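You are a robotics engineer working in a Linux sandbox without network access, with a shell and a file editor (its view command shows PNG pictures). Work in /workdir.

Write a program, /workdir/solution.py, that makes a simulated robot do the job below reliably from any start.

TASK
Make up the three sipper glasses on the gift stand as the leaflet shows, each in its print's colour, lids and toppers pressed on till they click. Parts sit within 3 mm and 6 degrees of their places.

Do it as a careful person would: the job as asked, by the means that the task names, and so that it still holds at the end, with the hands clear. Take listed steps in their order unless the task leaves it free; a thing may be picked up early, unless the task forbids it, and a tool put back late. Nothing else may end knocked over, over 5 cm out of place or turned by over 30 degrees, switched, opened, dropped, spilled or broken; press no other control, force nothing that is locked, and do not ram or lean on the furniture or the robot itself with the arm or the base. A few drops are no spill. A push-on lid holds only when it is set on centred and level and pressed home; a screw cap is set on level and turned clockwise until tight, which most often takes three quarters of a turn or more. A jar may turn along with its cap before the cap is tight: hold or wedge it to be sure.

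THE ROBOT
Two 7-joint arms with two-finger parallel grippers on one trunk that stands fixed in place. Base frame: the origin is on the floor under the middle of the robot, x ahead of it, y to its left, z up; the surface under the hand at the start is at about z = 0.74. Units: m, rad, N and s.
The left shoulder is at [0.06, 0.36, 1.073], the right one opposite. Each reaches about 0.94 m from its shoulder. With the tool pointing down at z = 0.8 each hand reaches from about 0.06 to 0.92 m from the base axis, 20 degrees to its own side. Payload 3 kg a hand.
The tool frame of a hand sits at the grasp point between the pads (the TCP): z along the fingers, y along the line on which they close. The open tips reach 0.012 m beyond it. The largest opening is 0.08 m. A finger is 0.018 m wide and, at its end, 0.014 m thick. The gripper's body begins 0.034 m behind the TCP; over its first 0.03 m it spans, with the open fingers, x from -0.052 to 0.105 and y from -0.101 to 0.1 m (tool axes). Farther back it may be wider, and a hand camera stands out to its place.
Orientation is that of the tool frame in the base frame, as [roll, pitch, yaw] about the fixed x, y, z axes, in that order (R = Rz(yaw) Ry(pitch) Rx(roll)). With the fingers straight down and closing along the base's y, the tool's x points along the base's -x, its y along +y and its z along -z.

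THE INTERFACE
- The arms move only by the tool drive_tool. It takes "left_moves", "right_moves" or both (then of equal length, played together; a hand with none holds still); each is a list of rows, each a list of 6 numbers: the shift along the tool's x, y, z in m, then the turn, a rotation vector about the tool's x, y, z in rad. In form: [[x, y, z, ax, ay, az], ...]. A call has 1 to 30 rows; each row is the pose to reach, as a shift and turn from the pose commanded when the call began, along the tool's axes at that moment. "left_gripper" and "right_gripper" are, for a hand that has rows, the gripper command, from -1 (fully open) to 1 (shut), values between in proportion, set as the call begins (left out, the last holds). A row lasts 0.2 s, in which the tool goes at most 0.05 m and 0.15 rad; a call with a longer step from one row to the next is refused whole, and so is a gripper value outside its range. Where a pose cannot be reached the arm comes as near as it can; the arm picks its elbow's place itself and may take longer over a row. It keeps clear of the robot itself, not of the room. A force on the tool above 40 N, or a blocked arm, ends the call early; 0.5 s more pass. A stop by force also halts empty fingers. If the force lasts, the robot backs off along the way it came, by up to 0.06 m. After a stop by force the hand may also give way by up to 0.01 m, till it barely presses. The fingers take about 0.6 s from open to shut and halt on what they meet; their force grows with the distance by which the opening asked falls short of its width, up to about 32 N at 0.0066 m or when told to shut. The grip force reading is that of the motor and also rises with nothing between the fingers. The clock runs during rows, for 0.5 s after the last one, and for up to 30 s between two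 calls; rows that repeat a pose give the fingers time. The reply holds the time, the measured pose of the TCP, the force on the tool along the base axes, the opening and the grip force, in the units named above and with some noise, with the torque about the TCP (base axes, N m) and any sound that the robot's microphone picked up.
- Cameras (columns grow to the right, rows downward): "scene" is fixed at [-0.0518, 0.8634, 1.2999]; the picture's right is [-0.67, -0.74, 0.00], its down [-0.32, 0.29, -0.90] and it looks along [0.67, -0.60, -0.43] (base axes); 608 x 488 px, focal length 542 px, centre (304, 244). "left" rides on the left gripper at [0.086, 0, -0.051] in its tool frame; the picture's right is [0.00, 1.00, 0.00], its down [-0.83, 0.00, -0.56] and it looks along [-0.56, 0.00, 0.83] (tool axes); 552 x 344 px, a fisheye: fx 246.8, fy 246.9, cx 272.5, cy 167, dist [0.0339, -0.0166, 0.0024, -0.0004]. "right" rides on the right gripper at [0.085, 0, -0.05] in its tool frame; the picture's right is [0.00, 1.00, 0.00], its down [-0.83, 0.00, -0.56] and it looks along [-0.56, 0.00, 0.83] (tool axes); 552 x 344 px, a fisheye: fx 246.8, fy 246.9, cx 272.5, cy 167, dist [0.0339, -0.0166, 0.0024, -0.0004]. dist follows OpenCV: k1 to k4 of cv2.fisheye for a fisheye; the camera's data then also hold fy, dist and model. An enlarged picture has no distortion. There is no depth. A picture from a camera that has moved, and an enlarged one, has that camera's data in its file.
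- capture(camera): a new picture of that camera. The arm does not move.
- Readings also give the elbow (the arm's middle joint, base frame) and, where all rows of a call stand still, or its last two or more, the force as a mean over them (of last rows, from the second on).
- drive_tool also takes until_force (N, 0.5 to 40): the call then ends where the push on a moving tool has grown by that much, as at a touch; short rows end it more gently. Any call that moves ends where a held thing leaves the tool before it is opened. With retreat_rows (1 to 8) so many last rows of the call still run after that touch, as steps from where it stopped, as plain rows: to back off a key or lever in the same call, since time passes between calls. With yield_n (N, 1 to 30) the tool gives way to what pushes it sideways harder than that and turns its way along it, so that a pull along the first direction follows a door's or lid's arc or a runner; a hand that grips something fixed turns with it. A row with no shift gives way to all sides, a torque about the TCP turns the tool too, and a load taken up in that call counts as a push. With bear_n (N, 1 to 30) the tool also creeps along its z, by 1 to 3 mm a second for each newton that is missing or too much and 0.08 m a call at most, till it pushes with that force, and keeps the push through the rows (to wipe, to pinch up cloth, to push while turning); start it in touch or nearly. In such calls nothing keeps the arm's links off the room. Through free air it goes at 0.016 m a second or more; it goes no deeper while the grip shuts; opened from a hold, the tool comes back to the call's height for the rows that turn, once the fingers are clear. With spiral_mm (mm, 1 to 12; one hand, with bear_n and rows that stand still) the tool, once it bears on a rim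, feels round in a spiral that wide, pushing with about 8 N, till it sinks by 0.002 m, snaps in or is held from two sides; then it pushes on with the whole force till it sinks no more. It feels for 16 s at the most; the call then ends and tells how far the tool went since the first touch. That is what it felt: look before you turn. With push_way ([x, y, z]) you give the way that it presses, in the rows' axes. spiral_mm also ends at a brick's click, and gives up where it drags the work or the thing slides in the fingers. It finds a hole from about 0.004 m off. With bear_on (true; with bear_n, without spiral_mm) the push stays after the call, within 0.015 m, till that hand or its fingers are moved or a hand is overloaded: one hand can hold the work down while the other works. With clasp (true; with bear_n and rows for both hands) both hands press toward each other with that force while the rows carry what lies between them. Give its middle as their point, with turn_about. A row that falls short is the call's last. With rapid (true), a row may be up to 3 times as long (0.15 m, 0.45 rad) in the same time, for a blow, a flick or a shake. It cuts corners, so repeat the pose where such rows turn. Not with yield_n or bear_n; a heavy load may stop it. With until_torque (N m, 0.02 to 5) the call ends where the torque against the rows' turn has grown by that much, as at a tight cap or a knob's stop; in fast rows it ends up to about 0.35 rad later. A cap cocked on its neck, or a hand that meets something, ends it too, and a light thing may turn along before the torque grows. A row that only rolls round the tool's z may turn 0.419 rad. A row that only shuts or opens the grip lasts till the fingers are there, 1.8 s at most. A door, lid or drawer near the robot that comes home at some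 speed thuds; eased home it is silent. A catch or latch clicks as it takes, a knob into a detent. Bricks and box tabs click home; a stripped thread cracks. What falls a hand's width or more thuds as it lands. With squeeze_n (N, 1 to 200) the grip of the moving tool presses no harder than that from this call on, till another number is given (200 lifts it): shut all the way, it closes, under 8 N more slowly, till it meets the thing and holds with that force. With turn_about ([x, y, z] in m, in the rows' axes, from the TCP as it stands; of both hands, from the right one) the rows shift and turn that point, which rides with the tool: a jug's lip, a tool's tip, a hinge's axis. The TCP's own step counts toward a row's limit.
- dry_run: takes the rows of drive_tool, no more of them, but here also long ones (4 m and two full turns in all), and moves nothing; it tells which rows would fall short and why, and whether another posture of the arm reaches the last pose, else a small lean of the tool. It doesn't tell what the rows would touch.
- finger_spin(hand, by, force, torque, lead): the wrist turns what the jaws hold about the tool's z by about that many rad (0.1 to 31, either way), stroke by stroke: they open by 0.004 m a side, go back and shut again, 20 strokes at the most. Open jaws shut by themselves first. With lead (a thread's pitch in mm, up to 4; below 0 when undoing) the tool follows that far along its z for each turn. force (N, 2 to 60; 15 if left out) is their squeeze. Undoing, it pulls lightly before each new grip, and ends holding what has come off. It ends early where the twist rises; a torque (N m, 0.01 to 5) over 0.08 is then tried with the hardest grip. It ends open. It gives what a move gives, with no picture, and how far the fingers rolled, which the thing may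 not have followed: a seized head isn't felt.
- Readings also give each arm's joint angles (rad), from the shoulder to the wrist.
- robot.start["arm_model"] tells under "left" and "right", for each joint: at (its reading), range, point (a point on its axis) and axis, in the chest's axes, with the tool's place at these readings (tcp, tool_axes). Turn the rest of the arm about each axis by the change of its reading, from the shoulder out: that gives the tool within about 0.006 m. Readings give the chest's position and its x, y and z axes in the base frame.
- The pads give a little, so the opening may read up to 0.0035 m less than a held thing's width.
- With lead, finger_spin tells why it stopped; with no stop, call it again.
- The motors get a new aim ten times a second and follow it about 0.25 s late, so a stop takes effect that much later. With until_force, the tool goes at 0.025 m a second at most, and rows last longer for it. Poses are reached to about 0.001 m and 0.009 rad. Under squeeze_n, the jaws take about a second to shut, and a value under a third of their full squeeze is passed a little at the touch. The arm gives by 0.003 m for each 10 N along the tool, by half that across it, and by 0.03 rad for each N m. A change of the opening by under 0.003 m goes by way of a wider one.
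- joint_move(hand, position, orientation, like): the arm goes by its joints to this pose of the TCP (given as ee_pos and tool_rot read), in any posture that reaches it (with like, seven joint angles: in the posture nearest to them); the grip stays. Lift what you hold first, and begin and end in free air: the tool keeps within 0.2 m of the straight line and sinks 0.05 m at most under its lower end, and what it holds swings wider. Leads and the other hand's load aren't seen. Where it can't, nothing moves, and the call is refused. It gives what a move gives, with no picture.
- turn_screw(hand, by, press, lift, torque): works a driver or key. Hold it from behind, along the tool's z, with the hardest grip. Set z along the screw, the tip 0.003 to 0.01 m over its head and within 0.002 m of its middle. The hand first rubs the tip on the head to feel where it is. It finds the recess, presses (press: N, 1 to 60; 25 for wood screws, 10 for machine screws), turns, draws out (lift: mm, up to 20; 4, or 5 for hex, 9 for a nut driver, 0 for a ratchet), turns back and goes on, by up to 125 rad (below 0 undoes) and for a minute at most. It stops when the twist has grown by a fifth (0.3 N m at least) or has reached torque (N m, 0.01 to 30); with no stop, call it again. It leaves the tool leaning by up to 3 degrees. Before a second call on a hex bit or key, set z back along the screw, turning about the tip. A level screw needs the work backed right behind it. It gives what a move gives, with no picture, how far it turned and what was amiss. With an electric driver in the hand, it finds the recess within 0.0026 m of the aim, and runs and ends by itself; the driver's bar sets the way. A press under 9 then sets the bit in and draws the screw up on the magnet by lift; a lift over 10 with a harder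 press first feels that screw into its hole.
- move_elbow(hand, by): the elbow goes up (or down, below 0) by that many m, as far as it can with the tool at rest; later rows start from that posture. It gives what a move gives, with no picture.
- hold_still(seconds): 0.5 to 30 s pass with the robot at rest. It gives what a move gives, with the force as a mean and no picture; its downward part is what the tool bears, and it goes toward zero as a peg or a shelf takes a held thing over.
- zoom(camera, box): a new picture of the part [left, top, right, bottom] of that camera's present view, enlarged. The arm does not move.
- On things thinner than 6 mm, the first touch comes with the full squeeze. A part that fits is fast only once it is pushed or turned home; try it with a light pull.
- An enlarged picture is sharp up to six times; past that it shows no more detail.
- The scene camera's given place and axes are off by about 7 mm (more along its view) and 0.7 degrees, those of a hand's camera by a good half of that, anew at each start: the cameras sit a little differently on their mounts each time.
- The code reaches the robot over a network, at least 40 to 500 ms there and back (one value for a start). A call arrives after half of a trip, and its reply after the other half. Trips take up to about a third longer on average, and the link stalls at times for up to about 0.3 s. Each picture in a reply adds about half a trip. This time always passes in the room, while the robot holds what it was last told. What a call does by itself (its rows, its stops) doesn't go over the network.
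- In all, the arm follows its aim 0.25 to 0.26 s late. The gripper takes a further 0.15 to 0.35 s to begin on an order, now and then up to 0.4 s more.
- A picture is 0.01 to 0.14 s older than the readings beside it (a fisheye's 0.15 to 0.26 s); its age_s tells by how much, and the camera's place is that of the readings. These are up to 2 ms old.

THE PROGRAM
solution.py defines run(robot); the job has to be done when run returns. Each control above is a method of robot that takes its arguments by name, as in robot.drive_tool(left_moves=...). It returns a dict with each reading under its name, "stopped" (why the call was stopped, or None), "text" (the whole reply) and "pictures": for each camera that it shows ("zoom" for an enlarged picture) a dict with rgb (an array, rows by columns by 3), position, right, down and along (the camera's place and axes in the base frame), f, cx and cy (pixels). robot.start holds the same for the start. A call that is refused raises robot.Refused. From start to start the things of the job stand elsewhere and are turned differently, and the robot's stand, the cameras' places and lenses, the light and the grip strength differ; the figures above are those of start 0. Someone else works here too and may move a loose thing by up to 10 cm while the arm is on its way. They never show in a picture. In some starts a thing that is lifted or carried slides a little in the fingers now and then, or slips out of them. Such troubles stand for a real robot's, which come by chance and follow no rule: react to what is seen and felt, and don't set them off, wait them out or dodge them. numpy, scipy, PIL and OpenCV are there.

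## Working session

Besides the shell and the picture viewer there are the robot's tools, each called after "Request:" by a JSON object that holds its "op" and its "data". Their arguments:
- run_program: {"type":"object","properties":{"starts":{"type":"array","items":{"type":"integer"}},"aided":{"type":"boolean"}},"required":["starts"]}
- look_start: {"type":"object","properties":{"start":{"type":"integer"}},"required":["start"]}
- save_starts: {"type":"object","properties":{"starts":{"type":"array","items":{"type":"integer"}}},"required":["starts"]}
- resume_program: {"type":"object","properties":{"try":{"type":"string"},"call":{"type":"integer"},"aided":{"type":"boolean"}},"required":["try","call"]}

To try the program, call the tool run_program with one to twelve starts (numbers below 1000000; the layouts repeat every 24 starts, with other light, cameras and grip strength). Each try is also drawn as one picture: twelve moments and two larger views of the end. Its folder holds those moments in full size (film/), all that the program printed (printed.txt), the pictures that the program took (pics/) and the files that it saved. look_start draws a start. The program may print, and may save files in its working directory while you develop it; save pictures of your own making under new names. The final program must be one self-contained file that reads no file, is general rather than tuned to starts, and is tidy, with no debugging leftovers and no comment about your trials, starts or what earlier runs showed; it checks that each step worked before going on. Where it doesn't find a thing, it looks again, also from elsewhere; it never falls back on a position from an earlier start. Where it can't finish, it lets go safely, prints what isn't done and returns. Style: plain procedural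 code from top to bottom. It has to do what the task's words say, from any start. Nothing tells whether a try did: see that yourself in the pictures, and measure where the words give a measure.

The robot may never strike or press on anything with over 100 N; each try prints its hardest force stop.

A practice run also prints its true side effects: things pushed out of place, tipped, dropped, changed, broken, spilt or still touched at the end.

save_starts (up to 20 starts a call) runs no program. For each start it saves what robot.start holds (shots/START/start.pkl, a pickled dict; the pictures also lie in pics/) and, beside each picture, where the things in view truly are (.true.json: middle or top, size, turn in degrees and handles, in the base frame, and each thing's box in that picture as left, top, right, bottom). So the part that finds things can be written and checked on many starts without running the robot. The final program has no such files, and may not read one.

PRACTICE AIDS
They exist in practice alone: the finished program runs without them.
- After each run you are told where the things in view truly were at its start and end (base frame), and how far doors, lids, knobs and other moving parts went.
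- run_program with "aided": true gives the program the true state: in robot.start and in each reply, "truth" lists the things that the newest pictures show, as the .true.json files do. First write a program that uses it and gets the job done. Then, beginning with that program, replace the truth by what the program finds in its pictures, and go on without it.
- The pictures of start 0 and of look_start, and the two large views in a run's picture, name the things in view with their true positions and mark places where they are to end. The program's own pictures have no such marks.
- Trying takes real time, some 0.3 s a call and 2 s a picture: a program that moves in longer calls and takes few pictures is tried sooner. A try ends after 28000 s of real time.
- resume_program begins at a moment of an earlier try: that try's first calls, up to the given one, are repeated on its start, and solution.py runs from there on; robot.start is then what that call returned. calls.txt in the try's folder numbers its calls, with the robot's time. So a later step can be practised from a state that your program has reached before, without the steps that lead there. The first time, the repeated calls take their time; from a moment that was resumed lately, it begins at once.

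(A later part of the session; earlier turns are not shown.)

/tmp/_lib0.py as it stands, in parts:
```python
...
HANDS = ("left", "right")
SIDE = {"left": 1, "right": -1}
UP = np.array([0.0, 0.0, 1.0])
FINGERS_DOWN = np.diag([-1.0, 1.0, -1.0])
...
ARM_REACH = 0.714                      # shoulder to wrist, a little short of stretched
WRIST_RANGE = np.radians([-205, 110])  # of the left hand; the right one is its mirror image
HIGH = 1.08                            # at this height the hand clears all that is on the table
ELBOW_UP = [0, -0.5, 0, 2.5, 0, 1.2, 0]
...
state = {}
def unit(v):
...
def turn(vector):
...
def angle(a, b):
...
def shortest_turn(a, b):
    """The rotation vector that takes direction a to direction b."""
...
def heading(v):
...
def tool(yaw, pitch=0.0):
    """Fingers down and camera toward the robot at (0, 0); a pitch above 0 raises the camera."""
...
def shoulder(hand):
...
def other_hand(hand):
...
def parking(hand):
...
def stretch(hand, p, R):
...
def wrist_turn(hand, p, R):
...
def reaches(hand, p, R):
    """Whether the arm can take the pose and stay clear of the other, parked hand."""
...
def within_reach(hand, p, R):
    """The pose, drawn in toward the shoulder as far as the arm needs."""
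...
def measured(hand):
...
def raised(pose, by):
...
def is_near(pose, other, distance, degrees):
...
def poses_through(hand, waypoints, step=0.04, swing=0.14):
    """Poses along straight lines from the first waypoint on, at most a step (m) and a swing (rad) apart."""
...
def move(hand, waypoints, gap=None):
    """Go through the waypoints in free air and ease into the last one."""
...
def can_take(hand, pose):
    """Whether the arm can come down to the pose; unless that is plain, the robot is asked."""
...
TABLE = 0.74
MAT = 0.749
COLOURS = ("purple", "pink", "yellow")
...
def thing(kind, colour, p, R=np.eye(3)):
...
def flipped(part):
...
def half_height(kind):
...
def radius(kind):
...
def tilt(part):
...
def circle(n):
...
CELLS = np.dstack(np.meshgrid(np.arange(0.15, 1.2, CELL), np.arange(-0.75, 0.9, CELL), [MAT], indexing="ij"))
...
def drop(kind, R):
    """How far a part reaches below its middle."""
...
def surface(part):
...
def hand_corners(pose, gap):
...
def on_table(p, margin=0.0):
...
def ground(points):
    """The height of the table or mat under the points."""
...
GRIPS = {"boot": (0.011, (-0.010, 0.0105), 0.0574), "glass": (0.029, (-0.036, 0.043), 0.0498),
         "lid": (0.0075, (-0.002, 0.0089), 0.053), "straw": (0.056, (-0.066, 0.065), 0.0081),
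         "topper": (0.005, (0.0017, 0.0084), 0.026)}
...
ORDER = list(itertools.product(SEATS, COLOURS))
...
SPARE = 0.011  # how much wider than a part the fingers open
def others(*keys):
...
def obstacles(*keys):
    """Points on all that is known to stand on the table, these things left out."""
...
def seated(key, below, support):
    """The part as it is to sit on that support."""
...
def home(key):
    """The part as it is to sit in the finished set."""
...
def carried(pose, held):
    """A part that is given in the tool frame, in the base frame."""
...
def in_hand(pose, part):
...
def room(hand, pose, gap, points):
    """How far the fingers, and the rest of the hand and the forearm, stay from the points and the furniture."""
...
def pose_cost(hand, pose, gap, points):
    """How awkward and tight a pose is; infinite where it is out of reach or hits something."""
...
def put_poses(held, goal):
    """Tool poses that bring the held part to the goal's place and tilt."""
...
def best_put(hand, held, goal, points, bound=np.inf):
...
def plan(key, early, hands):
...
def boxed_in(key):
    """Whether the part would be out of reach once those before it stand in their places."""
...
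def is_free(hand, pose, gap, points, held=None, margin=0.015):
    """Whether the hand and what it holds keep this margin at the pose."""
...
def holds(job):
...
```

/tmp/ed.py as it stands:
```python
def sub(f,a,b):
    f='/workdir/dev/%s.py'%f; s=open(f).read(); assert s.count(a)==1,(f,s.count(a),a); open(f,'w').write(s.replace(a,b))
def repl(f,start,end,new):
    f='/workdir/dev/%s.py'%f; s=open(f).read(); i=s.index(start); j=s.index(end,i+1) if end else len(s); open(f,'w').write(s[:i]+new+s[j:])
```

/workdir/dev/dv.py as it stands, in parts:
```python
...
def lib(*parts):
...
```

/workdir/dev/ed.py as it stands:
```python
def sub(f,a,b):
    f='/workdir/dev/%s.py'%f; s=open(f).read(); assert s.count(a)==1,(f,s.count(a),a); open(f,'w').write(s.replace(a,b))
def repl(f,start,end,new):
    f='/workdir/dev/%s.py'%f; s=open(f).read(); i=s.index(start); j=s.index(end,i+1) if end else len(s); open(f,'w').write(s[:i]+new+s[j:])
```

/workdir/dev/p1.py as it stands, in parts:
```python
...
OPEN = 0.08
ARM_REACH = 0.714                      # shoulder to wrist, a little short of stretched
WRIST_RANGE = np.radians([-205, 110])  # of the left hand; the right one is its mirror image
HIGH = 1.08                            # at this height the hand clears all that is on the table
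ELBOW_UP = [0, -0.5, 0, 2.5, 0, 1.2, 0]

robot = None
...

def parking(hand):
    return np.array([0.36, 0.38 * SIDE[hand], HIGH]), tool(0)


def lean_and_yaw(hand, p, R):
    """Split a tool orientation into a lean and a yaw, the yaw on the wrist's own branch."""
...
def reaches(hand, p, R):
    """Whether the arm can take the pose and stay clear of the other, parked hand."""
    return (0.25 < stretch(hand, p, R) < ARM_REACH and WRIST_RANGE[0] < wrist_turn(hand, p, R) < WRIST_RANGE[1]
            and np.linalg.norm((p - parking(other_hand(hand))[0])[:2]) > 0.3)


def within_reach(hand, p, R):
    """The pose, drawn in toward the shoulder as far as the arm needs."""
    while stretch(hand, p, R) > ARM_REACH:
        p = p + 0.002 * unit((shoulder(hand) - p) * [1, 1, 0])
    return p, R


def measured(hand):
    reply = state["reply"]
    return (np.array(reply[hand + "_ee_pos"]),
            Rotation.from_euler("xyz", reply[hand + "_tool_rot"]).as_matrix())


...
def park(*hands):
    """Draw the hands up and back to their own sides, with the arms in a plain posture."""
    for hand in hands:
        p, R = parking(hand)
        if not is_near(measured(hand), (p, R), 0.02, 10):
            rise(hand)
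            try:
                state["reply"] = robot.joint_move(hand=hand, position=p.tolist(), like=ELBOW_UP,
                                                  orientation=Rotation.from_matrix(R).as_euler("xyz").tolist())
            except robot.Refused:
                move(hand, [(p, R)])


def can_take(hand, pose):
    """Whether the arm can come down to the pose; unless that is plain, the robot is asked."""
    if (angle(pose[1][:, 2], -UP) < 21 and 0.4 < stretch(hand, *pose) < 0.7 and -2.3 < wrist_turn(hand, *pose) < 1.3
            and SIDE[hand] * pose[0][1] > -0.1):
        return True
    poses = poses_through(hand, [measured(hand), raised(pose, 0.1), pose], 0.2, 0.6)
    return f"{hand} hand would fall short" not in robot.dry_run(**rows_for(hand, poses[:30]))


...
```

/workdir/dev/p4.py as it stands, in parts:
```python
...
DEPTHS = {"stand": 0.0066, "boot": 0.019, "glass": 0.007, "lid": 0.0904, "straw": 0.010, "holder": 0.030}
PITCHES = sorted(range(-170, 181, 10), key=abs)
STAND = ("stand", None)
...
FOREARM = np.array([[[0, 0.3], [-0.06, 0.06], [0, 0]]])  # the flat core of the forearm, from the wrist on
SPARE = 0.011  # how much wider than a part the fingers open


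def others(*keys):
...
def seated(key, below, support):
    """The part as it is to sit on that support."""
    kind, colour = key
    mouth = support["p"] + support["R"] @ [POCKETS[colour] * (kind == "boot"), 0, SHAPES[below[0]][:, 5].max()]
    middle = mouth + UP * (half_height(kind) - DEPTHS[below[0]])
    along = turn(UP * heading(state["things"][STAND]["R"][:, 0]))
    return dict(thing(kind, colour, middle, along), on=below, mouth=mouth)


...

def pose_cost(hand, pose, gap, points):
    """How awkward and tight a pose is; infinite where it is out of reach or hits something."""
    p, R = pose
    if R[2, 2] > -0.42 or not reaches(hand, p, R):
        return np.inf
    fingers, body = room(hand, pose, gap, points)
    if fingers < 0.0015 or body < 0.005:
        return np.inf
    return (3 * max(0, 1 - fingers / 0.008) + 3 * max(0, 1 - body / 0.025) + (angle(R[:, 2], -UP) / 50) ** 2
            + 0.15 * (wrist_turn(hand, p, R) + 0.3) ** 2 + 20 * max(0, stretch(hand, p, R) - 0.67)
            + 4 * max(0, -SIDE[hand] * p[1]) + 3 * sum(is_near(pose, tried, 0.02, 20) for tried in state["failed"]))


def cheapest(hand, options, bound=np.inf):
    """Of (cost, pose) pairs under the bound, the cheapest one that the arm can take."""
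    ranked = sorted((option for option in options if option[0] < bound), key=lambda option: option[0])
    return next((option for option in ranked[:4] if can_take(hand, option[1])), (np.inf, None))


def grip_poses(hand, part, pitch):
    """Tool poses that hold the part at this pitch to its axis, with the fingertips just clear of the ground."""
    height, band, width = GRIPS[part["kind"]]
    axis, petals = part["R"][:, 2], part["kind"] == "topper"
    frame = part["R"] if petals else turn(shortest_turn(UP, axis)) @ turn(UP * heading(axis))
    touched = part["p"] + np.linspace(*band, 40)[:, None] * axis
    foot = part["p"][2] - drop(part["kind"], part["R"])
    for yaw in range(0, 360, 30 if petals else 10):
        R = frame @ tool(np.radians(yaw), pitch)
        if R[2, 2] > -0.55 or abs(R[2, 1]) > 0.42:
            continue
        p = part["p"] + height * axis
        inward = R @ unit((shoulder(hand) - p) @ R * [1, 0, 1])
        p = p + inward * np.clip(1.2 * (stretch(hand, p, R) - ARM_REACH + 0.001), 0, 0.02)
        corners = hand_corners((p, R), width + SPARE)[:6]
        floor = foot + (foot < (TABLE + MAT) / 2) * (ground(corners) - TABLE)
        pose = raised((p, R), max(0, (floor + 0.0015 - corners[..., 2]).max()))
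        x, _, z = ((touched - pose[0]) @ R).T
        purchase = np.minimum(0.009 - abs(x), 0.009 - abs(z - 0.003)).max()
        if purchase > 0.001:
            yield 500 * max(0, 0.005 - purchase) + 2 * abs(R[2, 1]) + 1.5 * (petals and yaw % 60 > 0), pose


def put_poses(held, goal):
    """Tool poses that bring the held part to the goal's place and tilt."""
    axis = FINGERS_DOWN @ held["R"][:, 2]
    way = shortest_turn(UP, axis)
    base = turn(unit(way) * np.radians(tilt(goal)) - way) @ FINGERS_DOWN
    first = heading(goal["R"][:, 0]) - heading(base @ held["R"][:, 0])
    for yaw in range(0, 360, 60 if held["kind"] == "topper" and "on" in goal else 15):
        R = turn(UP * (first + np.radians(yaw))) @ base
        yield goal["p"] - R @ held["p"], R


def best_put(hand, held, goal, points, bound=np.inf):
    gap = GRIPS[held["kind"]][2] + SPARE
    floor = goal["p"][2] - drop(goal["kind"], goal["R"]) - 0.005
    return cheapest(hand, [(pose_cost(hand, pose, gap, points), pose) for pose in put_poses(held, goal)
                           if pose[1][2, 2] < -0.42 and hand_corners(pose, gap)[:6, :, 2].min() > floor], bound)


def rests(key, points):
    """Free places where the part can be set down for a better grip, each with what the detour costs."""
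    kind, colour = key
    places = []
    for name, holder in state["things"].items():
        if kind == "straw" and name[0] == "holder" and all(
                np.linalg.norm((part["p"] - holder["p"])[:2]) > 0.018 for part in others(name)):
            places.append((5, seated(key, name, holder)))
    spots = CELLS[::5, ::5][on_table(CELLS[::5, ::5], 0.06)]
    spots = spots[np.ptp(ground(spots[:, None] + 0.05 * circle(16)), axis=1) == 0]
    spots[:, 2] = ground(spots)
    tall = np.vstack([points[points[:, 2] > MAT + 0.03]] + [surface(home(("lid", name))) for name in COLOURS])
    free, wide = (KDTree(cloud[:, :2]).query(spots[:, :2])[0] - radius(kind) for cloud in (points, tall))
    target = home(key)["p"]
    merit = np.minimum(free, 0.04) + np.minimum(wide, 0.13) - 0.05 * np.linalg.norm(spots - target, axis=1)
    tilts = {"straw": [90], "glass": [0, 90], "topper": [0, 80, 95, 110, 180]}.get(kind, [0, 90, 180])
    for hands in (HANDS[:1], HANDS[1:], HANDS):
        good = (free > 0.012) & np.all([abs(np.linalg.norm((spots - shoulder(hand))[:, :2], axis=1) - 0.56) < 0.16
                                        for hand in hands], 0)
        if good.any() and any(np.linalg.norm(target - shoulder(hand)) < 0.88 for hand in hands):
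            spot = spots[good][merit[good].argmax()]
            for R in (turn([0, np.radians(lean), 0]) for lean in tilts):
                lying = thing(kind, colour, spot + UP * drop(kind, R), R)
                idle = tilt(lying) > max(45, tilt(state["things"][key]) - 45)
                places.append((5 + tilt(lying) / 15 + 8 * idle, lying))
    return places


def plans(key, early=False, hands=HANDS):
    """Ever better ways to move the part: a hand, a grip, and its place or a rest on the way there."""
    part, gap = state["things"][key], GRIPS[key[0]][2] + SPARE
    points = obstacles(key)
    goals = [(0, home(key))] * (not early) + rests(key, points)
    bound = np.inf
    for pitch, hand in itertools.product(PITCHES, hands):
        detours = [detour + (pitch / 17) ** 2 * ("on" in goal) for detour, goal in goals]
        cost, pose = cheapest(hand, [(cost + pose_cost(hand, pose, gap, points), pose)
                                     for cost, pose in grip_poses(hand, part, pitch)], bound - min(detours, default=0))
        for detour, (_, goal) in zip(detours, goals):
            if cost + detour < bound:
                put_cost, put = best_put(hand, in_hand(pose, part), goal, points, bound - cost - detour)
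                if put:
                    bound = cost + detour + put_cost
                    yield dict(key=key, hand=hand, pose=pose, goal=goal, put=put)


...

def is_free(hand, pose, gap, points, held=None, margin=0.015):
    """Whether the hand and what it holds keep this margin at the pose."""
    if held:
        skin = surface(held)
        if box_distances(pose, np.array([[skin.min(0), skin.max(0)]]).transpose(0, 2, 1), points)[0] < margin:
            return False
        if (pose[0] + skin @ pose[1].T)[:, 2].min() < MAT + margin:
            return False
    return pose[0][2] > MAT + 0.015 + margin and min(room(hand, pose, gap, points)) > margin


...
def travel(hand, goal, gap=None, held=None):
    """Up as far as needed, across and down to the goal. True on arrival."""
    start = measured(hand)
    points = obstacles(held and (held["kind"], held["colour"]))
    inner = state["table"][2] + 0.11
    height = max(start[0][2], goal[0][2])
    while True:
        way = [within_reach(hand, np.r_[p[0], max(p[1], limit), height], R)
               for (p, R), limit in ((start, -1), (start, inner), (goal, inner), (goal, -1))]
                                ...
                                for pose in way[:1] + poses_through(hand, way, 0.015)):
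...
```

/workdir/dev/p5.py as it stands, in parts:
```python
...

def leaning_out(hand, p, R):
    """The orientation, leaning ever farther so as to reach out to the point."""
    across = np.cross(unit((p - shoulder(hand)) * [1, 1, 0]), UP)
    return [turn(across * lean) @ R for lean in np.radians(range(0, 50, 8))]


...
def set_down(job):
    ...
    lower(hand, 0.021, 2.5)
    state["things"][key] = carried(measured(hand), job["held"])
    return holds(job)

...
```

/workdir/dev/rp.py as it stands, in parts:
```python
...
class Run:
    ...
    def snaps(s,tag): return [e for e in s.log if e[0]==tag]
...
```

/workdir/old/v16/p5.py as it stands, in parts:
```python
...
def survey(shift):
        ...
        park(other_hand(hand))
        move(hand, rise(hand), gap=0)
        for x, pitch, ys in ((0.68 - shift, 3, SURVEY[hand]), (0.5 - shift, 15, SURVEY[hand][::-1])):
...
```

```bash
cd /workdir && cat > /tmp/e.py <<'P'
from ed import *
sub('p1','''ELBOW_UP = [0, -0.5, 0, 2.5, 0, 1.2, 0]
''','''PARKED_JOINTS = [0, -0.6, 0, 1.7, 0, 2.0, 0]
''')
sub('p1','''def parking(hand):
    return np.array([0.36, 0.38 * SIDE[hand], HIGH]), tool(0)


''','')
sub('p1','''    """Whether the arm can take the pose and stay clear of the other, parked hand."""
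    return (0.25 < stretch(hand, p, R) < ARM_REACH and WRIST_RANGE[0] < wrist_turn(hand, p, R) < WRIST_RANGE[1]
            and np.linalg.norm((p - parking(other_hand(hand))[0])[:2]) > 0.3)''','''    return ARM_FOLDED < stretch(hand, p, R) < ARM_REACH and WRIST_RANGE[0] < wrist_turn(hand, p, R) < WRIST_RANGE[1]''')
sub('p1','''ARM_REACH = 0.714                      # shoulder to wrist, a little short of stretched
''','''ARM_FOLDED, ARM_REACH = 0.225, 0.714   # the least and the most from shoulder to wrist
''')
repl('p1','def within_reach(','def measured(','''def within_reach(hand, p, R):
    """The pose, drawn in toward the shoulder or pushed out from it as far as the arm needs."""
    outward = unit((p - shoulder(hand)) * [1, 1, 0])
    while stretch(hand, p, R) > ARM_REACH and (p - shoulder(hand)) @ outward > 0:
        p = p - 0.002 * outward
    while stretch(hand, p, R) < ARM_FOLDED:
        p = p + 0.002 * outward
    return p, R


''')
sub('p1','''    """Draw the hands up and back to their own sides, with the arms in a plain posture."""
    for hand in hands:
        p, R = parking(hand)
''','''    """Draw the hands back and high up, out of each other's way, with the arms in a plain posture."""
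    for hand in hands:
        p, R = np.array([0.33, 0.36 * SIDE[hand], 1.42]), tool(0)
''')
sub('p1','like=ELBOW_UP','like=PARKED_JOINTS')
sub('p1','''    poses = poses_through(hand, [measured(hand), raised(pose, 0.1), pose], 0.2, 0.6)''','''    poses = poses_through(hand, [measured(hand), within_reach(hand, *raised(pose, 0.1)), pose], 0.2, 0.6)''')
sub('p4','''SPARE = 0.011  # how much wider than a part the fingers open
''','''SPARE = 0.011  # how much wider than a part the fingers open
MARGINAL = 100  # the cost of a pose that will do if need be, but that no plan may count on
''')
repl('p4','def pose_cost(','def put_poses(','''def pose_cost(hand, pose, gap, points):
    """How awkward and tight a pose is; infinite where it is out of reach or hits something."""
    p, R = pose
    if R[2, 2] > -0.33 or not reaches(hand, p, R):
        return np.inf
    fingers, body = room(hand, pose, gap, points)
    if fingers < 0.0005 or body < 0.002:
        return np.inf
    return (3 * max(0, 1 - fingers / 0.008) + 3 * max(0, 1 - body / 0.025) + (angle(R[:, 2], -UP) / 50) ** 2
            + 0.15 * (wrist_turn(hand, p, R) + 0.3) ** 2 + 20 * max(0, abs(stretch(hand, p, R) - 0.475) - 0.195)
            + 4 * max(0, -SIDE[hand] * p[1]) + 3 * sum(is_near(pose, tried, 0.02, 20) for tried in state["failed"])
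            + MARGINAL * (R[2, 2] > -0.45 or fingers < 0.0015 or body < 0.006))


def cheapest(hand, options, bound):
    """Of (cost, pose) pairs under the bound, the cheapest one that the arm can take."""
    ranked = sorted((option for option in options if option[0] < bound), key=lambda option: option[0])
    return next((option for option in ranked[:6] if can_take(hand, option[1])), (np.inf, None))


def grip_places(hand, part, R):
    """Places for the tool on the part's axis, and a little short of it if the arm is stretched."""
    height = GRIPS[part["kind"]][0]
    long_side_down = part["kind"] in ("glass", "straw") and abs(part["R"][2, 2]) < 0.7
    for share in (1, 0.5, 0, -0.5, -1) if long_side_down else (1,):
        p = part["p"] + share * height * part["R"][:, 2]
        inward = R @ unit((shoulder(hand) - p) @ R * [1, 0, 1])
        for short in {np.clip(1.2 * (stretch(hand, p, R) - ARM_REACH + spare), 0, 0.02) for spare in (0.001, 0.008)}:
            yield 3 * (share < 1) + abs(share) * (share < 1), p + short * inward


def grip_poses(hand, part, pitch):
    """Tool poses that hold the part at this pitch to its axis, with the fingertips just clear of the ground."""
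    _, band, width = GRIPS[part["kind"]]
    axis, petals = part["R"][:, 2], part["kind"] == "topper"
    frame = part["R"] if petals else turn(shortest_turn(UP, axis)) @ turn(UP * heading(axis))
    touched = part["p"] + np.linspace(*band, 40)[:, None] * axis
    foot = part["p"][2] - drop(part["kind"], part["R"])
    for yaw in range(0, 360, 30 if petals else 10):
        R = frame @ tool(np.radians(yaw), pitch)
        if R[2, 2] > -0.55 or abs(R[2, 1]) > 0.42:
            continue
        for cost, p in grip_places(hand, part, R):
            corners = hand_corners((p, R), width + SPARE)[:6]
            floor = foot + (foot < (TABLE + MAT) / 2) * (ground(corners) - TABLE)
            pose = raised((p, R), max(0, (floor + 0.0015 - corners[..., 2]).max()))
            x, _, z = ((touched - pose[0]) @ R).T
            purchase = np.minimum(0.009 - abs(x), 0.009 - abs(z - 0.003)).max()
            if purchase > 0.0018 - 0.09 * width:
                yield cost + 500 * max(0, 0.005 - purchase) + 2 * abs(R[2, 1]) + 1.5 * (petals and yaw % 60 > 0), pose


''')
sub('p4','''    return cheapest(hand, [(pose_cost(hand, pose, gap, points), pose) for pose in put_poses(held, goal)
                           if pose[1][2, 2] < -0.42 and hand_corners(pose, gap)[:6, :, 2].min() > floor], bound)''','''    return cheapest(hand, [(pose_cost(hand, pose, gap, points) + MARGINAL * (stretch(hand, *pose) > 0.708), pose)
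                           for pose in put_poses(held, goal)
                           if pose[1][2, 2] < -0.33 and hand_corners(pose, gap)[:6, :, 2].min() > floor], bound)''')
sub('p4','''    bound = np.inf
    for pitch''','''    bound = MARGINAL
    for pitch''')
sub('p4','''    height = max(start[0][2], goal[0][2])
''','''    height = max(min(start[0][2], HIGH), goal[0][2])
''')
sub('p5','''    """The orientation, leaning ever farther so as to reach out to the point."""
    across = np.cross(unit((p - shoulder(hand)) * [1, 1, 0]), UP)
    return [turn(across * lean) @ R for lean in np.radians(range(0, 50, 8))]''','''    """The orientation, leaning ever farther so as to reach out to a far point or back to a near one."""
    outward = (p - shoulder(hand)) * [1, 1, 0]
    across = np.cross(unit(outward), UP) * np.sign(np.linalg.norm(outward) - 0.5)
    return [turn(across * lean) @ R for lean in np.radians(range(0, 50, 8))]''')
sub('p5','''        move(hand, rise''','''        move(hand, rise''') if 0 else None
P
./py /tmp/e.py && sed -i 's/leaning_out/leanings/g' dev/p5.py && cat > dev/evdrop.py <<'P'
"""offline planner test: ./py dev/evdrop.py full|drop SEED N"""
from rp import *
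RUNS={0:'016_start0',1:'019_start1',2:'016_start26',3:'016_start3',4:'016_start28',5:'019_start5',6:'016_start6',7:'019_start7',8:'019_start8',9:'019_start9',10:'016_start10',11:'016_start11'}
g=lib('p1','p2','p3','p4','p5'); g['can_take']=lambda *a:True; globals().update({k:v for k,v in g.items() if k not in('state',)}); state=g['state']
def load(s):
    r=Run(RUNS[s],g); a,st=pickle.loads(r.snaps('pick')[0][2]); state.update(st); state['failed']=[]; state['done']=set(); return state['things']
def desc(h,P): return '%s%d/%d'%(h[0],np.degrees(wrist_turn(h,*P)),angle(P[1][:,2],-UP)*np.sign(P[1][2,0]))
def chain(key):
    T=state['things']; o=[]
    for n in range(5):
        job=plan(key,False,HANDS)
        if job is None: return False,o+['NONE']
        h=job['hand']; fin=job['goal'].get('on')==home(key)['on']
        put=carried(job['put'],in_hand(job['pose'],T[key]))
        o.append(desc(h,job['pose'])+'>'+desc(h,job['put'])[1:]+('' if fin else ' R%d%s'%(tilt(job['goal']),'h'*('on' in job['goal']))))
        if fin: T[key]=job['goal']; return True,o
        if 45<tilt(put)<75: put=thing(*key,np.r_[put['p'][:2],TABLE+half_height(key[0])])
        if 110<tilt(put)<160: put=flipped(thing(*key,np.r_[put['p'][:2],TABLE+half_height(key[0])]))
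        T[key]=put
    return False,o+['LOOP']
if sys.argv[1]=='full':
  for s in map(int,sys.argv[2:]):
    T=load(s); out=[]; t0=time.time()
    for number,key in enumerate(ORDER):
        if key[1]=='purple':
            for k in ORDER[number+1:]:
                if boxed_in(k):
                    job=plan(k,True,HANDS); out.append(f'early {k[0]} {k[1][:2]} '+('ok' if job else 'NONE'))
                    if job: T[k]=carried(job['put'],in_hand(job['pose'],T[k]))
        t=tilt(T[key]); ok,o=chain(key)
        if not ok or len(o)>1: out.append(f'{key[0]} {key[1][:2]} t{t:.0f} '+' '.join(o))
        T[key]=home(key); state['done'].add(key)
    print(s,int(time.time()-t0),'s |',' | '.join(out),flush=True)
else:
  rng=np.random.default_rng(int(sys.argv[2])); tot={}
  for i in range(int(sys.argv[3])):
    s=rng.integers(12); T=load(s); n=rng.integers(15); key=ORDER[n]
    for k in ORDER[:n]: T[k]=home(k); state['done'].add(k)
    src=T[key]['p']; dst=home(key)['p']; pts=obstacles(key); tree=KDTree(pts[:,:2])
    for _ in range(200):
        p=src+rng.uniform(.1,1)*(dst-src)+rng.normal(0,.05,3)
        lean=rng.choice({'straw':[90],'glass':[0,90,90],'topper':[0,180,72,162,18],'lid':[0,180],'boot':[0,180,90]}[key[0]])
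        R=turn(UP*rng.uniform(0,6.3))@turn([0,np.radians(lean),0])@turn(UP*rng.uniform(0,6.3))
        part=thing(*key,p,R); part['p'][2]=ground(surface(part)).max()+drop(key[0],R)
        if tree.query(surface(part)[:,:2])[0].min()>.005 and on_table(part['p'],.02): break
    T[key]=part; t0=time.time(); ok,o=chain(key); tot.setdefault(key[0],[]).append((ok,len(o)))
    if not ok or len(o)>3: print(i,'L%d'%s,key,lean,part['p'].round(2),'ax',R[:2,2].round(1),'gap %.0f'%(1000*tree.query(surface(part)[:,:2])[0].min()),' '.join(o),int(time.time()-t0),flush=True)
  print({k:'%d/%d %.1f'%(sum(a for a,_ in v),len(v),np.mean([b for _,b in v])) for k,v in tot.items()})
P
(./py dev/evdrop.py full 0 1 2 3 4 5 > /tmp/a.txt 2>&1 & sleep 1; ./py dev/evdrop.py full 6 7 8 9 10 11 > /tmp/b.txt 2>&1; wait); cat /tmp/a.txt /tmp/b.txt
```

```text
0 18 s | 
1 17 s | early topper pu ok | topper pi t2 r-12/-18>-17/-19 R0 l-40/0>-20/0
2 14 s | 
3 18 s | lid ye t1 r-22/0>-13/0 R0 l-20/0>-22/0 | straw ye t0 r-16/0>-14/0 R0h l-18/-9>-22/-10 | topper pi t1 r-72/1>-22/0 R0 l-33/0>0/0
4 16 s | 
5 22 s | glass pu t90 l-4/22>-13/9 R90 r-90/-35>-92/59 R0 r-18/0>-12/0
6 21 s | 
7 19 s | glass ye t90 l-70/43>-16/-50 R0 l-21/-9>-49/-9 | topper pi t4 r-10/-19>7/-19 R0 l-3/0>-25/0 | topper ye t1 r-3/0>-22/0 R0 l-33/-9>-19/-9
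8 16 s | early topper ye ok | boot pu t2 l-196/38>50/40 R0 l-18/0>-29/0
9 28 s | glass pu t91 l59/10>-20/0 R90 l-16/41>-14/-49 R0 l-20/0>-16/0 | glass ye t90 l68/0>-10/0 R90 l-14/41>-21/-49 R0 l-21/0>-22/0
10 17 s | topper pu t179 r-86/-19>-147/49 R110 r32/19>-11/-9 R80 r-11/19>-18/-59
11 20 s | 
```

```bash
cd /workdir && (./py dev/evdrop.py drop 1 70 > /tmp/a.txt 2>&1 & sleep 1; ./py dev/evdrop.py drop 2 70 > /tmp/b.txt 2>&1; wait); cat /tmp/a.txt /tmp/b.txt | cut -c1-200
```

```text
6 L4 ('topper', 'pink') 162 [0.47 0.21 0.75] ax [-0.2 -0.2] gap 72 l53/-23>-22/29 R110 r-82/10>-20/-19 R80 l-85/-29>-138/49 R0 l-18/0>2/0 9
11 L10 ('boot', 'purple') 180 [0.65 0.3  0.76] ax [-0.  0.] gap 29 l-62/50>19/-40 R90 r42/0>-17/0 R90 l-104/-41>91/50 R0 l-66/0>-20/0 6
12 L0 ('boot', 'yellow') 90 [0.5  0.25 0.77] ax [0.8 0.7] gap 38 l53/0>-16/0 R90 l-16/0>-16/0 R90 l-16/0>-16/0 R90 l-16/0>-16/0 R90 l-16/0>-16/0 R90 LOOP 5
19 L11 ('boot', 'yellow') 180 [0.35 0.18 0.75] ax [0. 0.] gap 20 l-36/9>-17/9 R180 l-14/0>-17/0 R180 l-14/0>-14/0 R180 l-18/0>-18/0 R180 l-12/0>-12/0 R180 LOOP 11
26 L8 ('topper', 'yellow') 180 [0.86 0.12 0.75] ax [-0. -0.] gap 41 NONE 0
30 L7 ('boot', 'pink') 90 [0.61 0.28 0.77] ax [-1.  -0.2] gap 14 l23/20>-22/0 R90 l-22/0>-22/0 R90 l-22/0>-22/0 R90 l-22/0>-22/0 R90 l-22/0>-22/0 R90 LOOP 9
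33 L8 ('topper', 'pink') 72 [ 0.85 -0.06  0.75] ax [0.2 0.9] gap 68 NONE 0
35 L6 ('lid', 'pink') 180 [0.7  0.18 0.75] ax [-0. -0.] gap 7 l26/29>-16/29 R180 l-17/0>-17/0 R180 l-21/0>-21/0 R180 l-14/0>-15/0 R180 l-19/0>-18/0 R180 LOOP 10
42 L0 ('straw', 'yellow') 90 [ 0.66 -0.    0.75] ax [-0.7  0.7] gap 12 r-101/0>-32/0 R90 r-29/0>-29/0 R90 r-29/0>-29/0 R90 r-29/0>-29/0 R90 r-29/0>-29/0 R90 LOOP 13
49 L4 ('boot', 'pink') 180 [0.72 0.25 0.75] ax [-0. -0.] gap 43 l-19/0>-17/0 R180 l-15/0>-15/0 R180 l-16/0>-16/0 R180 l-17/0>-17/0 R180 l-17/0>-17/0 R180 LOOP 13
54 L2 ('boot', 'purple') 90 [0.58 0.31 0.77] ax [-0.8 -0.5] gap 9 NONE 0
55 L5 ('lid', 'yellow') 180 [ 0.55 -0.26  0.75] ax [-0. -0.] gap 56 r-57/0>-19/0 R180 l-18/0>-16/0 R180 l-99/50>-15/-39 R90 l-14/50>-91/-40 8
65 L3 ('lid', 'yellow') 0 [0.88 0.13 0.75] ax [0. 0.] gap 15 NONE 0
{'lid': '10/12 1.8', 'glass': '15/15 1.5', 'topper': '20/22 1.9', 'straw': '7/8 2.5', 'boot': '8/13 2.8'}
1 L11 ('lid', 'purple') 180 [0.34 0.27 0.75] ax [ 0. -0.] gap 79 l-11/20>-16/19 R180 l-19/0>-15/0 R180 l-13/0>-16/0 R180 l-20/0>-16/0 R180 l-21/0>-21/0 R180 LOOP 12
2 L8 ('lid', 'purple') 180 [0.64 0.15 0.75] ax [0. 0.] gap 11 l27/-19>-9/-19 R180 l-16/0>-16/0 R180 l-13/0>-13/0 R180 l-17/0>-17/0 R180 l-19/0>-19/0 R180 LOOP 8
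7 L6 ('lid', 'purple') 180 [0.71 0.15 0.75] ax [0. 0.] gap 12 l18/29>-11/29 R180 l-20/0>-20/0 R180 l-15/0>-16/0 R180 l-13/0>-13/0 R180 l-17/0>-17/0 R180 LOOP 11
9 L2 ('boot', 'purple') 180 [0.76 0.35 0.76] ax [-0.  0.] gap 6 l-5/0>-11/0 R180 l-18/0>-18/0 R180 l-17/0>-17/0 R180 l-15/0>-15/0 R180 l-20/0>-20/0 R180 LOOP 10
20 L8 ('topper', 'pink') 162 [0.7  0.04 0.75] ax [-0.   0.3] gap 17 l71/-25>-17/-9 R180 l-17/-19>-50/49 R110 l-32/-20>-50/50 R110 l-51/-19>-22/9 R80 r-87/39>-18/-39 17
25 L3 ('straw', 'yellow') 90 [ 0.76 -0.17  0.75] ax [1.  0.3] gap 33 r0/-9>22/-9 R90 l37/0>-17/0 R90 l-17/0>-17/0 R90 l-17/0>-17/0 R90 l-17/0>-17/0 R90 LOOP 7
26 L5 ('straw', 'yellow') 90 [ 0.45 -0.05  0.75] ax [-0.9  0.4] gap 55 l23/0>-24/0 R90 l-24/0>-24/0 R90 l-24/0>-24/0 R90 l-24/0>-24/0 R90 l-24/0>-24/0 R90 LOOP 12
27 L10 ('boot', 'yellow') 90 [0.52 0.32 0.78] ax [0. 1.] gap 15 l-89/0>-21/0 R90 l-21/0>-21/0 R90 l-21/0>-21/0 R90 l-21/0>-21/0 R90 l-21/0>-21/0 R90 LOOP 7
28 L3 ('straw', 'purple') 90 [ 0.87 -0.1   0.75] ax [0.2 1. ] gap 39 NONE 0
30 L10 ('straw', 'pink') 90 [ 0.58 -0.03  0.75] ax [ 0.9 -0.4] gap 81 r49/0>-29/0 R90 r-29/0>-29/0 R90 r-29/0>-29/0 R90 r-29/0>-29/0 R90 r-29/0>-29/0 R90 LOOP 11
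32 L9 ('lid', 'yellow') 180 [ 0.57 -0.17  0.76] ax [0. 0.] gap 63 r-15/0>-14/0 R180 r-13/0>-13/0 R180 r-17/0>-17/0 R180 r-15/0>-15/0 R180 r-14/0>-14/0 R180 LOOP 10
34 L3 ('lid', 'purple') 180 [ 0.81 -0.02  0.76] ax [-0. -0.] gap 20 r-48/-20>-10/-19 R180 l-22/0>-22/0 R180 l-17/0>-17/0 R180 l-20/0>-20/0 R180 l-15/0>-15/0 R180 LOOP 13
36 L6 ('boot', 'yellow') 180 [0.57 0.37 0.76] ax [-0. -0.] gap 35 l-132/50>-35/-40 R90 l-34/0>-14/0 R90 l-14/0>-14/0 R90 l-14/0>-14/0 R90 l-14/0>-14/0 R90 LOOP 6
51 L1 ('topper', 'purple') 162 [0.78 0.28 0.75] ax [ 0.1 -0.3] gap 10 NONE 0
54 L5 ('lid', 'yellow') 180 [0.37 0.06 0.75] ax [0. 0.] gap 8 r-25/-20>12/-19 R180 l-13/0>-13/0 R180 l-18/0>-16/0 R180 l-13/0>-15/0 R180 l-18/0>-18/0 R180 LOOP 17
58 L4 ('topper', 'pink') 180 [0.77 0.12 0.75] ax [-0. -0.] gap 64 l-13/0>-18/0 R180 r93/-29>-100/40 R110 r-102/-10>-11/19 R80 r-11/-29>-101/49 R0 l-3/0>2/0 11
60 L11 ('boot', 'pink') 180 [0.62 0.36 0.76] ax [ 0. -0.] gap 63 l24/49>46/-40 R90 l45/0>-13/0 R90 l-193/-40>-17/50 R0 l-15/0>1/0 4
61 L11 ('lid', 'pink') 180 [0.4  0.14 0.75] ax [0. 0.] gap 52 l16/0>-17/0 R180 l-18/0>-15/0 R180 l-19/0>-19/0 R180 l-20/0>-20/0 R180 l-20/0>-20/0 R180 LOOP 11
62 L7 ('lid', 'pink') 180 [0.68 0.06 0.75] ax [ 0. -0.] gap 37 l-9/0>-14/0 R180 l-13/0>-13/0 R180 l-14/0>-14/0 R180 l-18/0>-18/0 R180 l-14/0>-14/0 R180 LOOP 12
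63 L0 ('boot', 'pink') 180 [0.8  0.49 0.75] ax [-0. -0.] gap 85 l-47/-9>-17/-9 R180 l-13/0>-17/0 R180 l-16/0>-16/0 R180 l-19/0>-15/0 R180 l-16/0>-16/0 R180 LOOP 9
64 L8 ('topper', 'yellow') 162 [0.67 0.1  0.75] ax [0.2 0.2] gap 19 l58/-18>-17/0 R180 l-47/-20>-50/50 R110 l-51/-19>-22/9 R80 r-87/39>-24/-39 12
69 L2 ('lid', 'yellow') 180 [0.65 0.11 0.75] ax [-0. -0.] gap 15 r-59/-9>-21/-10 R180 l-31/0>-22/0 R180 l-90/50>39/-40 R90 l38/0>-20/0 R90 l-20/0>-20/0 R90 LOOP 8
{'glass': '18/18 1.6', 'lid': '11/20 3.2', 'boot': '6/10 3.6', 'straw': '8/12 2.8', 'topper': '9/10 2.4'}
```

```bash
cd /workdir && cat > /tmp/e.py <<'P'
from ed import *
sub('p4','''PITCHES = sorted''','''# The tilts (degrees) at which each kind may be let go on the table, each with the tilt that it settles to.
RELEASES = {"boot": {0: 0, 20: 0, 40: 0, 90: 90, 105: 90, 180: 180}, "glass": {0: 0, 90: 90, 180: 180},
            "lid": {0: 0, 20: 0, 40: 0, 90: 90, 100: 90, 180: 180}, "straw": {90: 90},
            "topper": {0: 0, 20: 0, 72: 72, 92: 72, 110: 72, 180: 180}}
PITCHES = sorted''')
sub('p4','''    return dict(thing(kind, colour, middle, along), on=below, mouth=mouth)''','''    return dict(thing(kind, colour, middle, along), on=below, mouth=mouth, yaw_step=60 if kind == "topper" else 15)''')
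repl('p4','def put_poses(','def best_put(','''def put_poses(held, goal):
    """Tool poses that bring the held part to the goal's place and tilt, at each yaw that the goal allows."""
    way = shortest_turn(UP, FINGERS_DOWN @ held["R"][:, 2])
    base = turn(unit(way) * np.radians(tilt(goal)) - way) @ FINGERS_DOWN
    pointer = 2 if 45 < tilt(goal) < 135 else 0
    first = heading(goal["R"][:, pointer]) - heading(base @ held["R"][:, pointer])
    for yaw in range(0, 360, goal["yaw_step"]):
        R = turn(UP * (first + np.radians(yaw))) @ base
        yield goal["p"] - R @ held["p"], R


''')
repl('p4','def rests(','def is_free(','''def lying(key, spot, lean, yaw=0.0):
    """The part on the ground at this spot, leaning by so many degrees toward the yaw."""
    R = turn(UP * yaw) @ turn([0, np.radians(lean), 0])
    return dict(thing(*key, np.r_[spot[:2], ground(spot) + drop(key[0], R)], R), yaw_step=15)


def free_spots(key, points):
    """Level spots of the table with room around them, for either hand and for both."""
    spots = CELLS[::5, ::5][on_table(CELLS[::5, ::5], 0.06)]
    spots = spots[np.ptp(ground(spots[:, None] + 0.05 * circle(16)), axis=1) == 0]
    tall = np.vstack([points[points[:, 2] > MAT + 0.03]] + [surface(home(("lid", name))) for name in COLOURS])
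    size = max(radius(key[0]), half_height(key[0]))
    free, wide = (KDTree(cloud[:, :2]).query(spots[:, :2])[0] - size for cloud in (points, tall))
    target = home(key)["p"]
    merit = np.minimum(free, 0.05) + np.minimum(wide, 0.13) - 0.05 * np.linalg.norm(spots - target, axis=1)
    chosen = []
    for hands in (HANDS, HANDS[:1], HANDS[1:]) * 2:
        good = np.all([free > 0.012] + [np.linalg.norm(spots - spot, axis=1) > 0.08 for spot in chosen]
                      + [abs(np.linalg.norm((spots - shoulder(hand))[:, :2], axis=1) - 0.56) < 0.16 for hand in hands], 0)
        if good.any() and any(np.linalg.norm(target - shoulder(hand)) < 0.88 for hand in hands):
            chosen.append(spots[good][merit[good].argmax()])
    return chosen


def rests(key, points):
    """Free places where the part can be set down for a better grip, each with what the detour costs."""
    places = []
    for name, holder in state["things"].items():
        if key[0] == "straw" and name[0] == "holder" and all(
                np.linalg.norm((part["p"] - holder["p"])[:2]) > 0.018 for part in others(name)):
            places.append((5, seated(key, name, holder)))
    for rank, spot in enumerate(free_spots(key, points)):
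        for lean, settled in RELEASES[key[0]].items():
            no_gain = settled > max(45, tilt(state["things"][key]) - 45)
            places.append((5 + rank / 4 + settled / 15 + abs(lean - settled) / 10 + MARGINAL * no_gain,
                           dict(lying(key, spot, lean), settled=settled)))
    return places


def moves(part, goals, hands, points):
    """Ever better ways to take the part to one of the goals: a hand, a grip and a pose to put it down."""
    gap, bound = GRIPS[part["kind"]][2] + SPARE, MARGINAL
    for pitch, hand in itertools.product(PITCHES, hands):
        detours = [detour + (pitch / 17) ** 2 * ("on" in goal and tilt(part) < 45) for detour, goal in goals]
        cost, pose = cheapest(hand, [(cost + pose_cost(hand, pose, gap, points), pose)
                                     for cost, pose in grip_poses(hand, part, pitch)], bound - min(detours, default=0))
        for detour, (_, goal) in zip(detours, goals):
            if cost + detour < bound:
                put_cost, put = best_put(hand, in_hand(pose, part), goal, points, bound - cost - detour)
                if put:
                    bound = cost + detour + put_cost
                    yield dict(key=(part["kind"], part["colour"]), hand=hand, pose=pose, goal=goal, put=put)


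def can_move(key, hands):
    points = obstacles(key)
    return any(moves(state["things"][key], [(0, rest) for _, rest in rests(key, points)], hands, points))


def plan(key, early, hands):
    """The best move that gets the part on; failing that, one to a spot from where there is such a move."""
    part, points = state["things"][key], obstacles(key)
    places = rests(key, points)
    onward = [(0, home(key))] * (not early) + [place for place in places if place[0] < MARGINAL]
    jobs = list(moves(part, onward, hands, points))
    if not jobs and can_move(key, hands):
        alike = [rest for _, rest in places if "on" not in rest and abs(tilt(rest) - rest["settled"]) < 1
                 and abs(tilt(rest) - tilt(part)) < 45]
        for rest, yaw in itertools.product(alike, np.radians([0, 45, -45, 90, -90, 180] if tilt(part) < 135 else [0])):
            rest = dict(rest, R=turn(UP * yaw) @ rest["R"], yaw_step=360 if tilt(part) < 135 else 15)
            if any(moves(rest, onward, HANDS, points)) and (jobs := list(moves(part, [(0, rest)], hands, points))):
                break
    return jobs[-1] if jobs else None


def boxed_in(key):
    """Whether the part would be out of reach once those before it stand in their places."""
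    now = state["things"]
    state["things"] = {**now, **{earlier: home(earlier) for earlier in ORDER[:ORDER.index(key)]}}
    free = can_move(key, HANDS)
    state["things"] = now
    return not free


''')
sub('p5','''    state["things"][key] = carried(measured(hand), job["held"])
    return holds(job)''','''    part = carried(measured(hand), job["held"])
    state["things"][key] = lying(key, part["p"], job["goal"]["settled"], heading(part["R"][:, 2]))
    return holds(job)''')
s=open('/workdir/dev/evdrop.py').read()
s=s.replace('''        if 45<tilt(put)<75: put=thing(*key,np.r_[put['p'][:2],TABLE+half_height(key[0])])
        if 110<tilt(put)<160: put=flipped(thing(*key,np.r_[put['p'][:2],TABLE+half_height(key[0])]))
''','''        if 'settled' in job['goal']: put=lying(key,put['p'],job['goal']['settled'],heading(put['R'][:,2]))
''').replace("or len(o)>3:","or len(o)>3 or time.time()-t0>40:")
open('/workdir/dev/evdrop.py','w').write(s)
P
./py /tmp/e.py && (timeout 560 ./py dev/evdrop.py drop 1 70 > /tmp/a.txt 2>&1 & sleep 1; timeout 560 ./py dev/evdrop.py drop 2 70 > /tmp/b.txt 2>&1; wait); cat /tmp/a.txt /tmp/b.txt | cut -c1-200
```

```text
26 L8 ('topper', 'yellow') 180 [0.86 0.12 0.75] ax [-0. -0.] gap 41 NONE 0
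33 L8 ('topper', 'pink') 72 [ 0.85 -0.06  0.75] ax [0.2 0.9] gap 68 NONE 0
54 L2 ('boot', 'purple') 90 [0.58 0.31 0.77] ax [-0.8 -0.5] gap 9 NONE 0
65 L3 ('lid', 'yellow') 0 [0.88 0.13 0.75] ax [0. 0.] gap 15 NONE 0
{'lid': '11/12 1.3', 'glass': '15/15 1.0', 'topper': '20/22 1.5', 'straw': '8/8 2.1', 'boot': '12/13 1.5'}
28 L3 ('straw', 'purple') 90 [ 0.87 -0.1   0.75] ax [0.2 1. ] gap 39 NONE 0
51 L1 ('topper', 'purple') 162 [0.78 0.28 0.75] ax [ 0.1 -0.3] gap 10 NONE 0
{'glass': '18/18 1.0', 'lid': '20/20 1.6', 'boot': '10/10 1.7', 'straw': '11/12 2.0', 'topper': '9/10 1.8'}
```

```bash
cd /workdir && ls && wc -l dev/p*.py
```

```text
an
dev
mk
old
pics
py
runs
shots
solution.py
start0
  301 dev/p1.py
  321 dev/p2.py
  278 dev/p3.py
  263 dev/p4.py
  450 dev/p5.py
 1613 total
```

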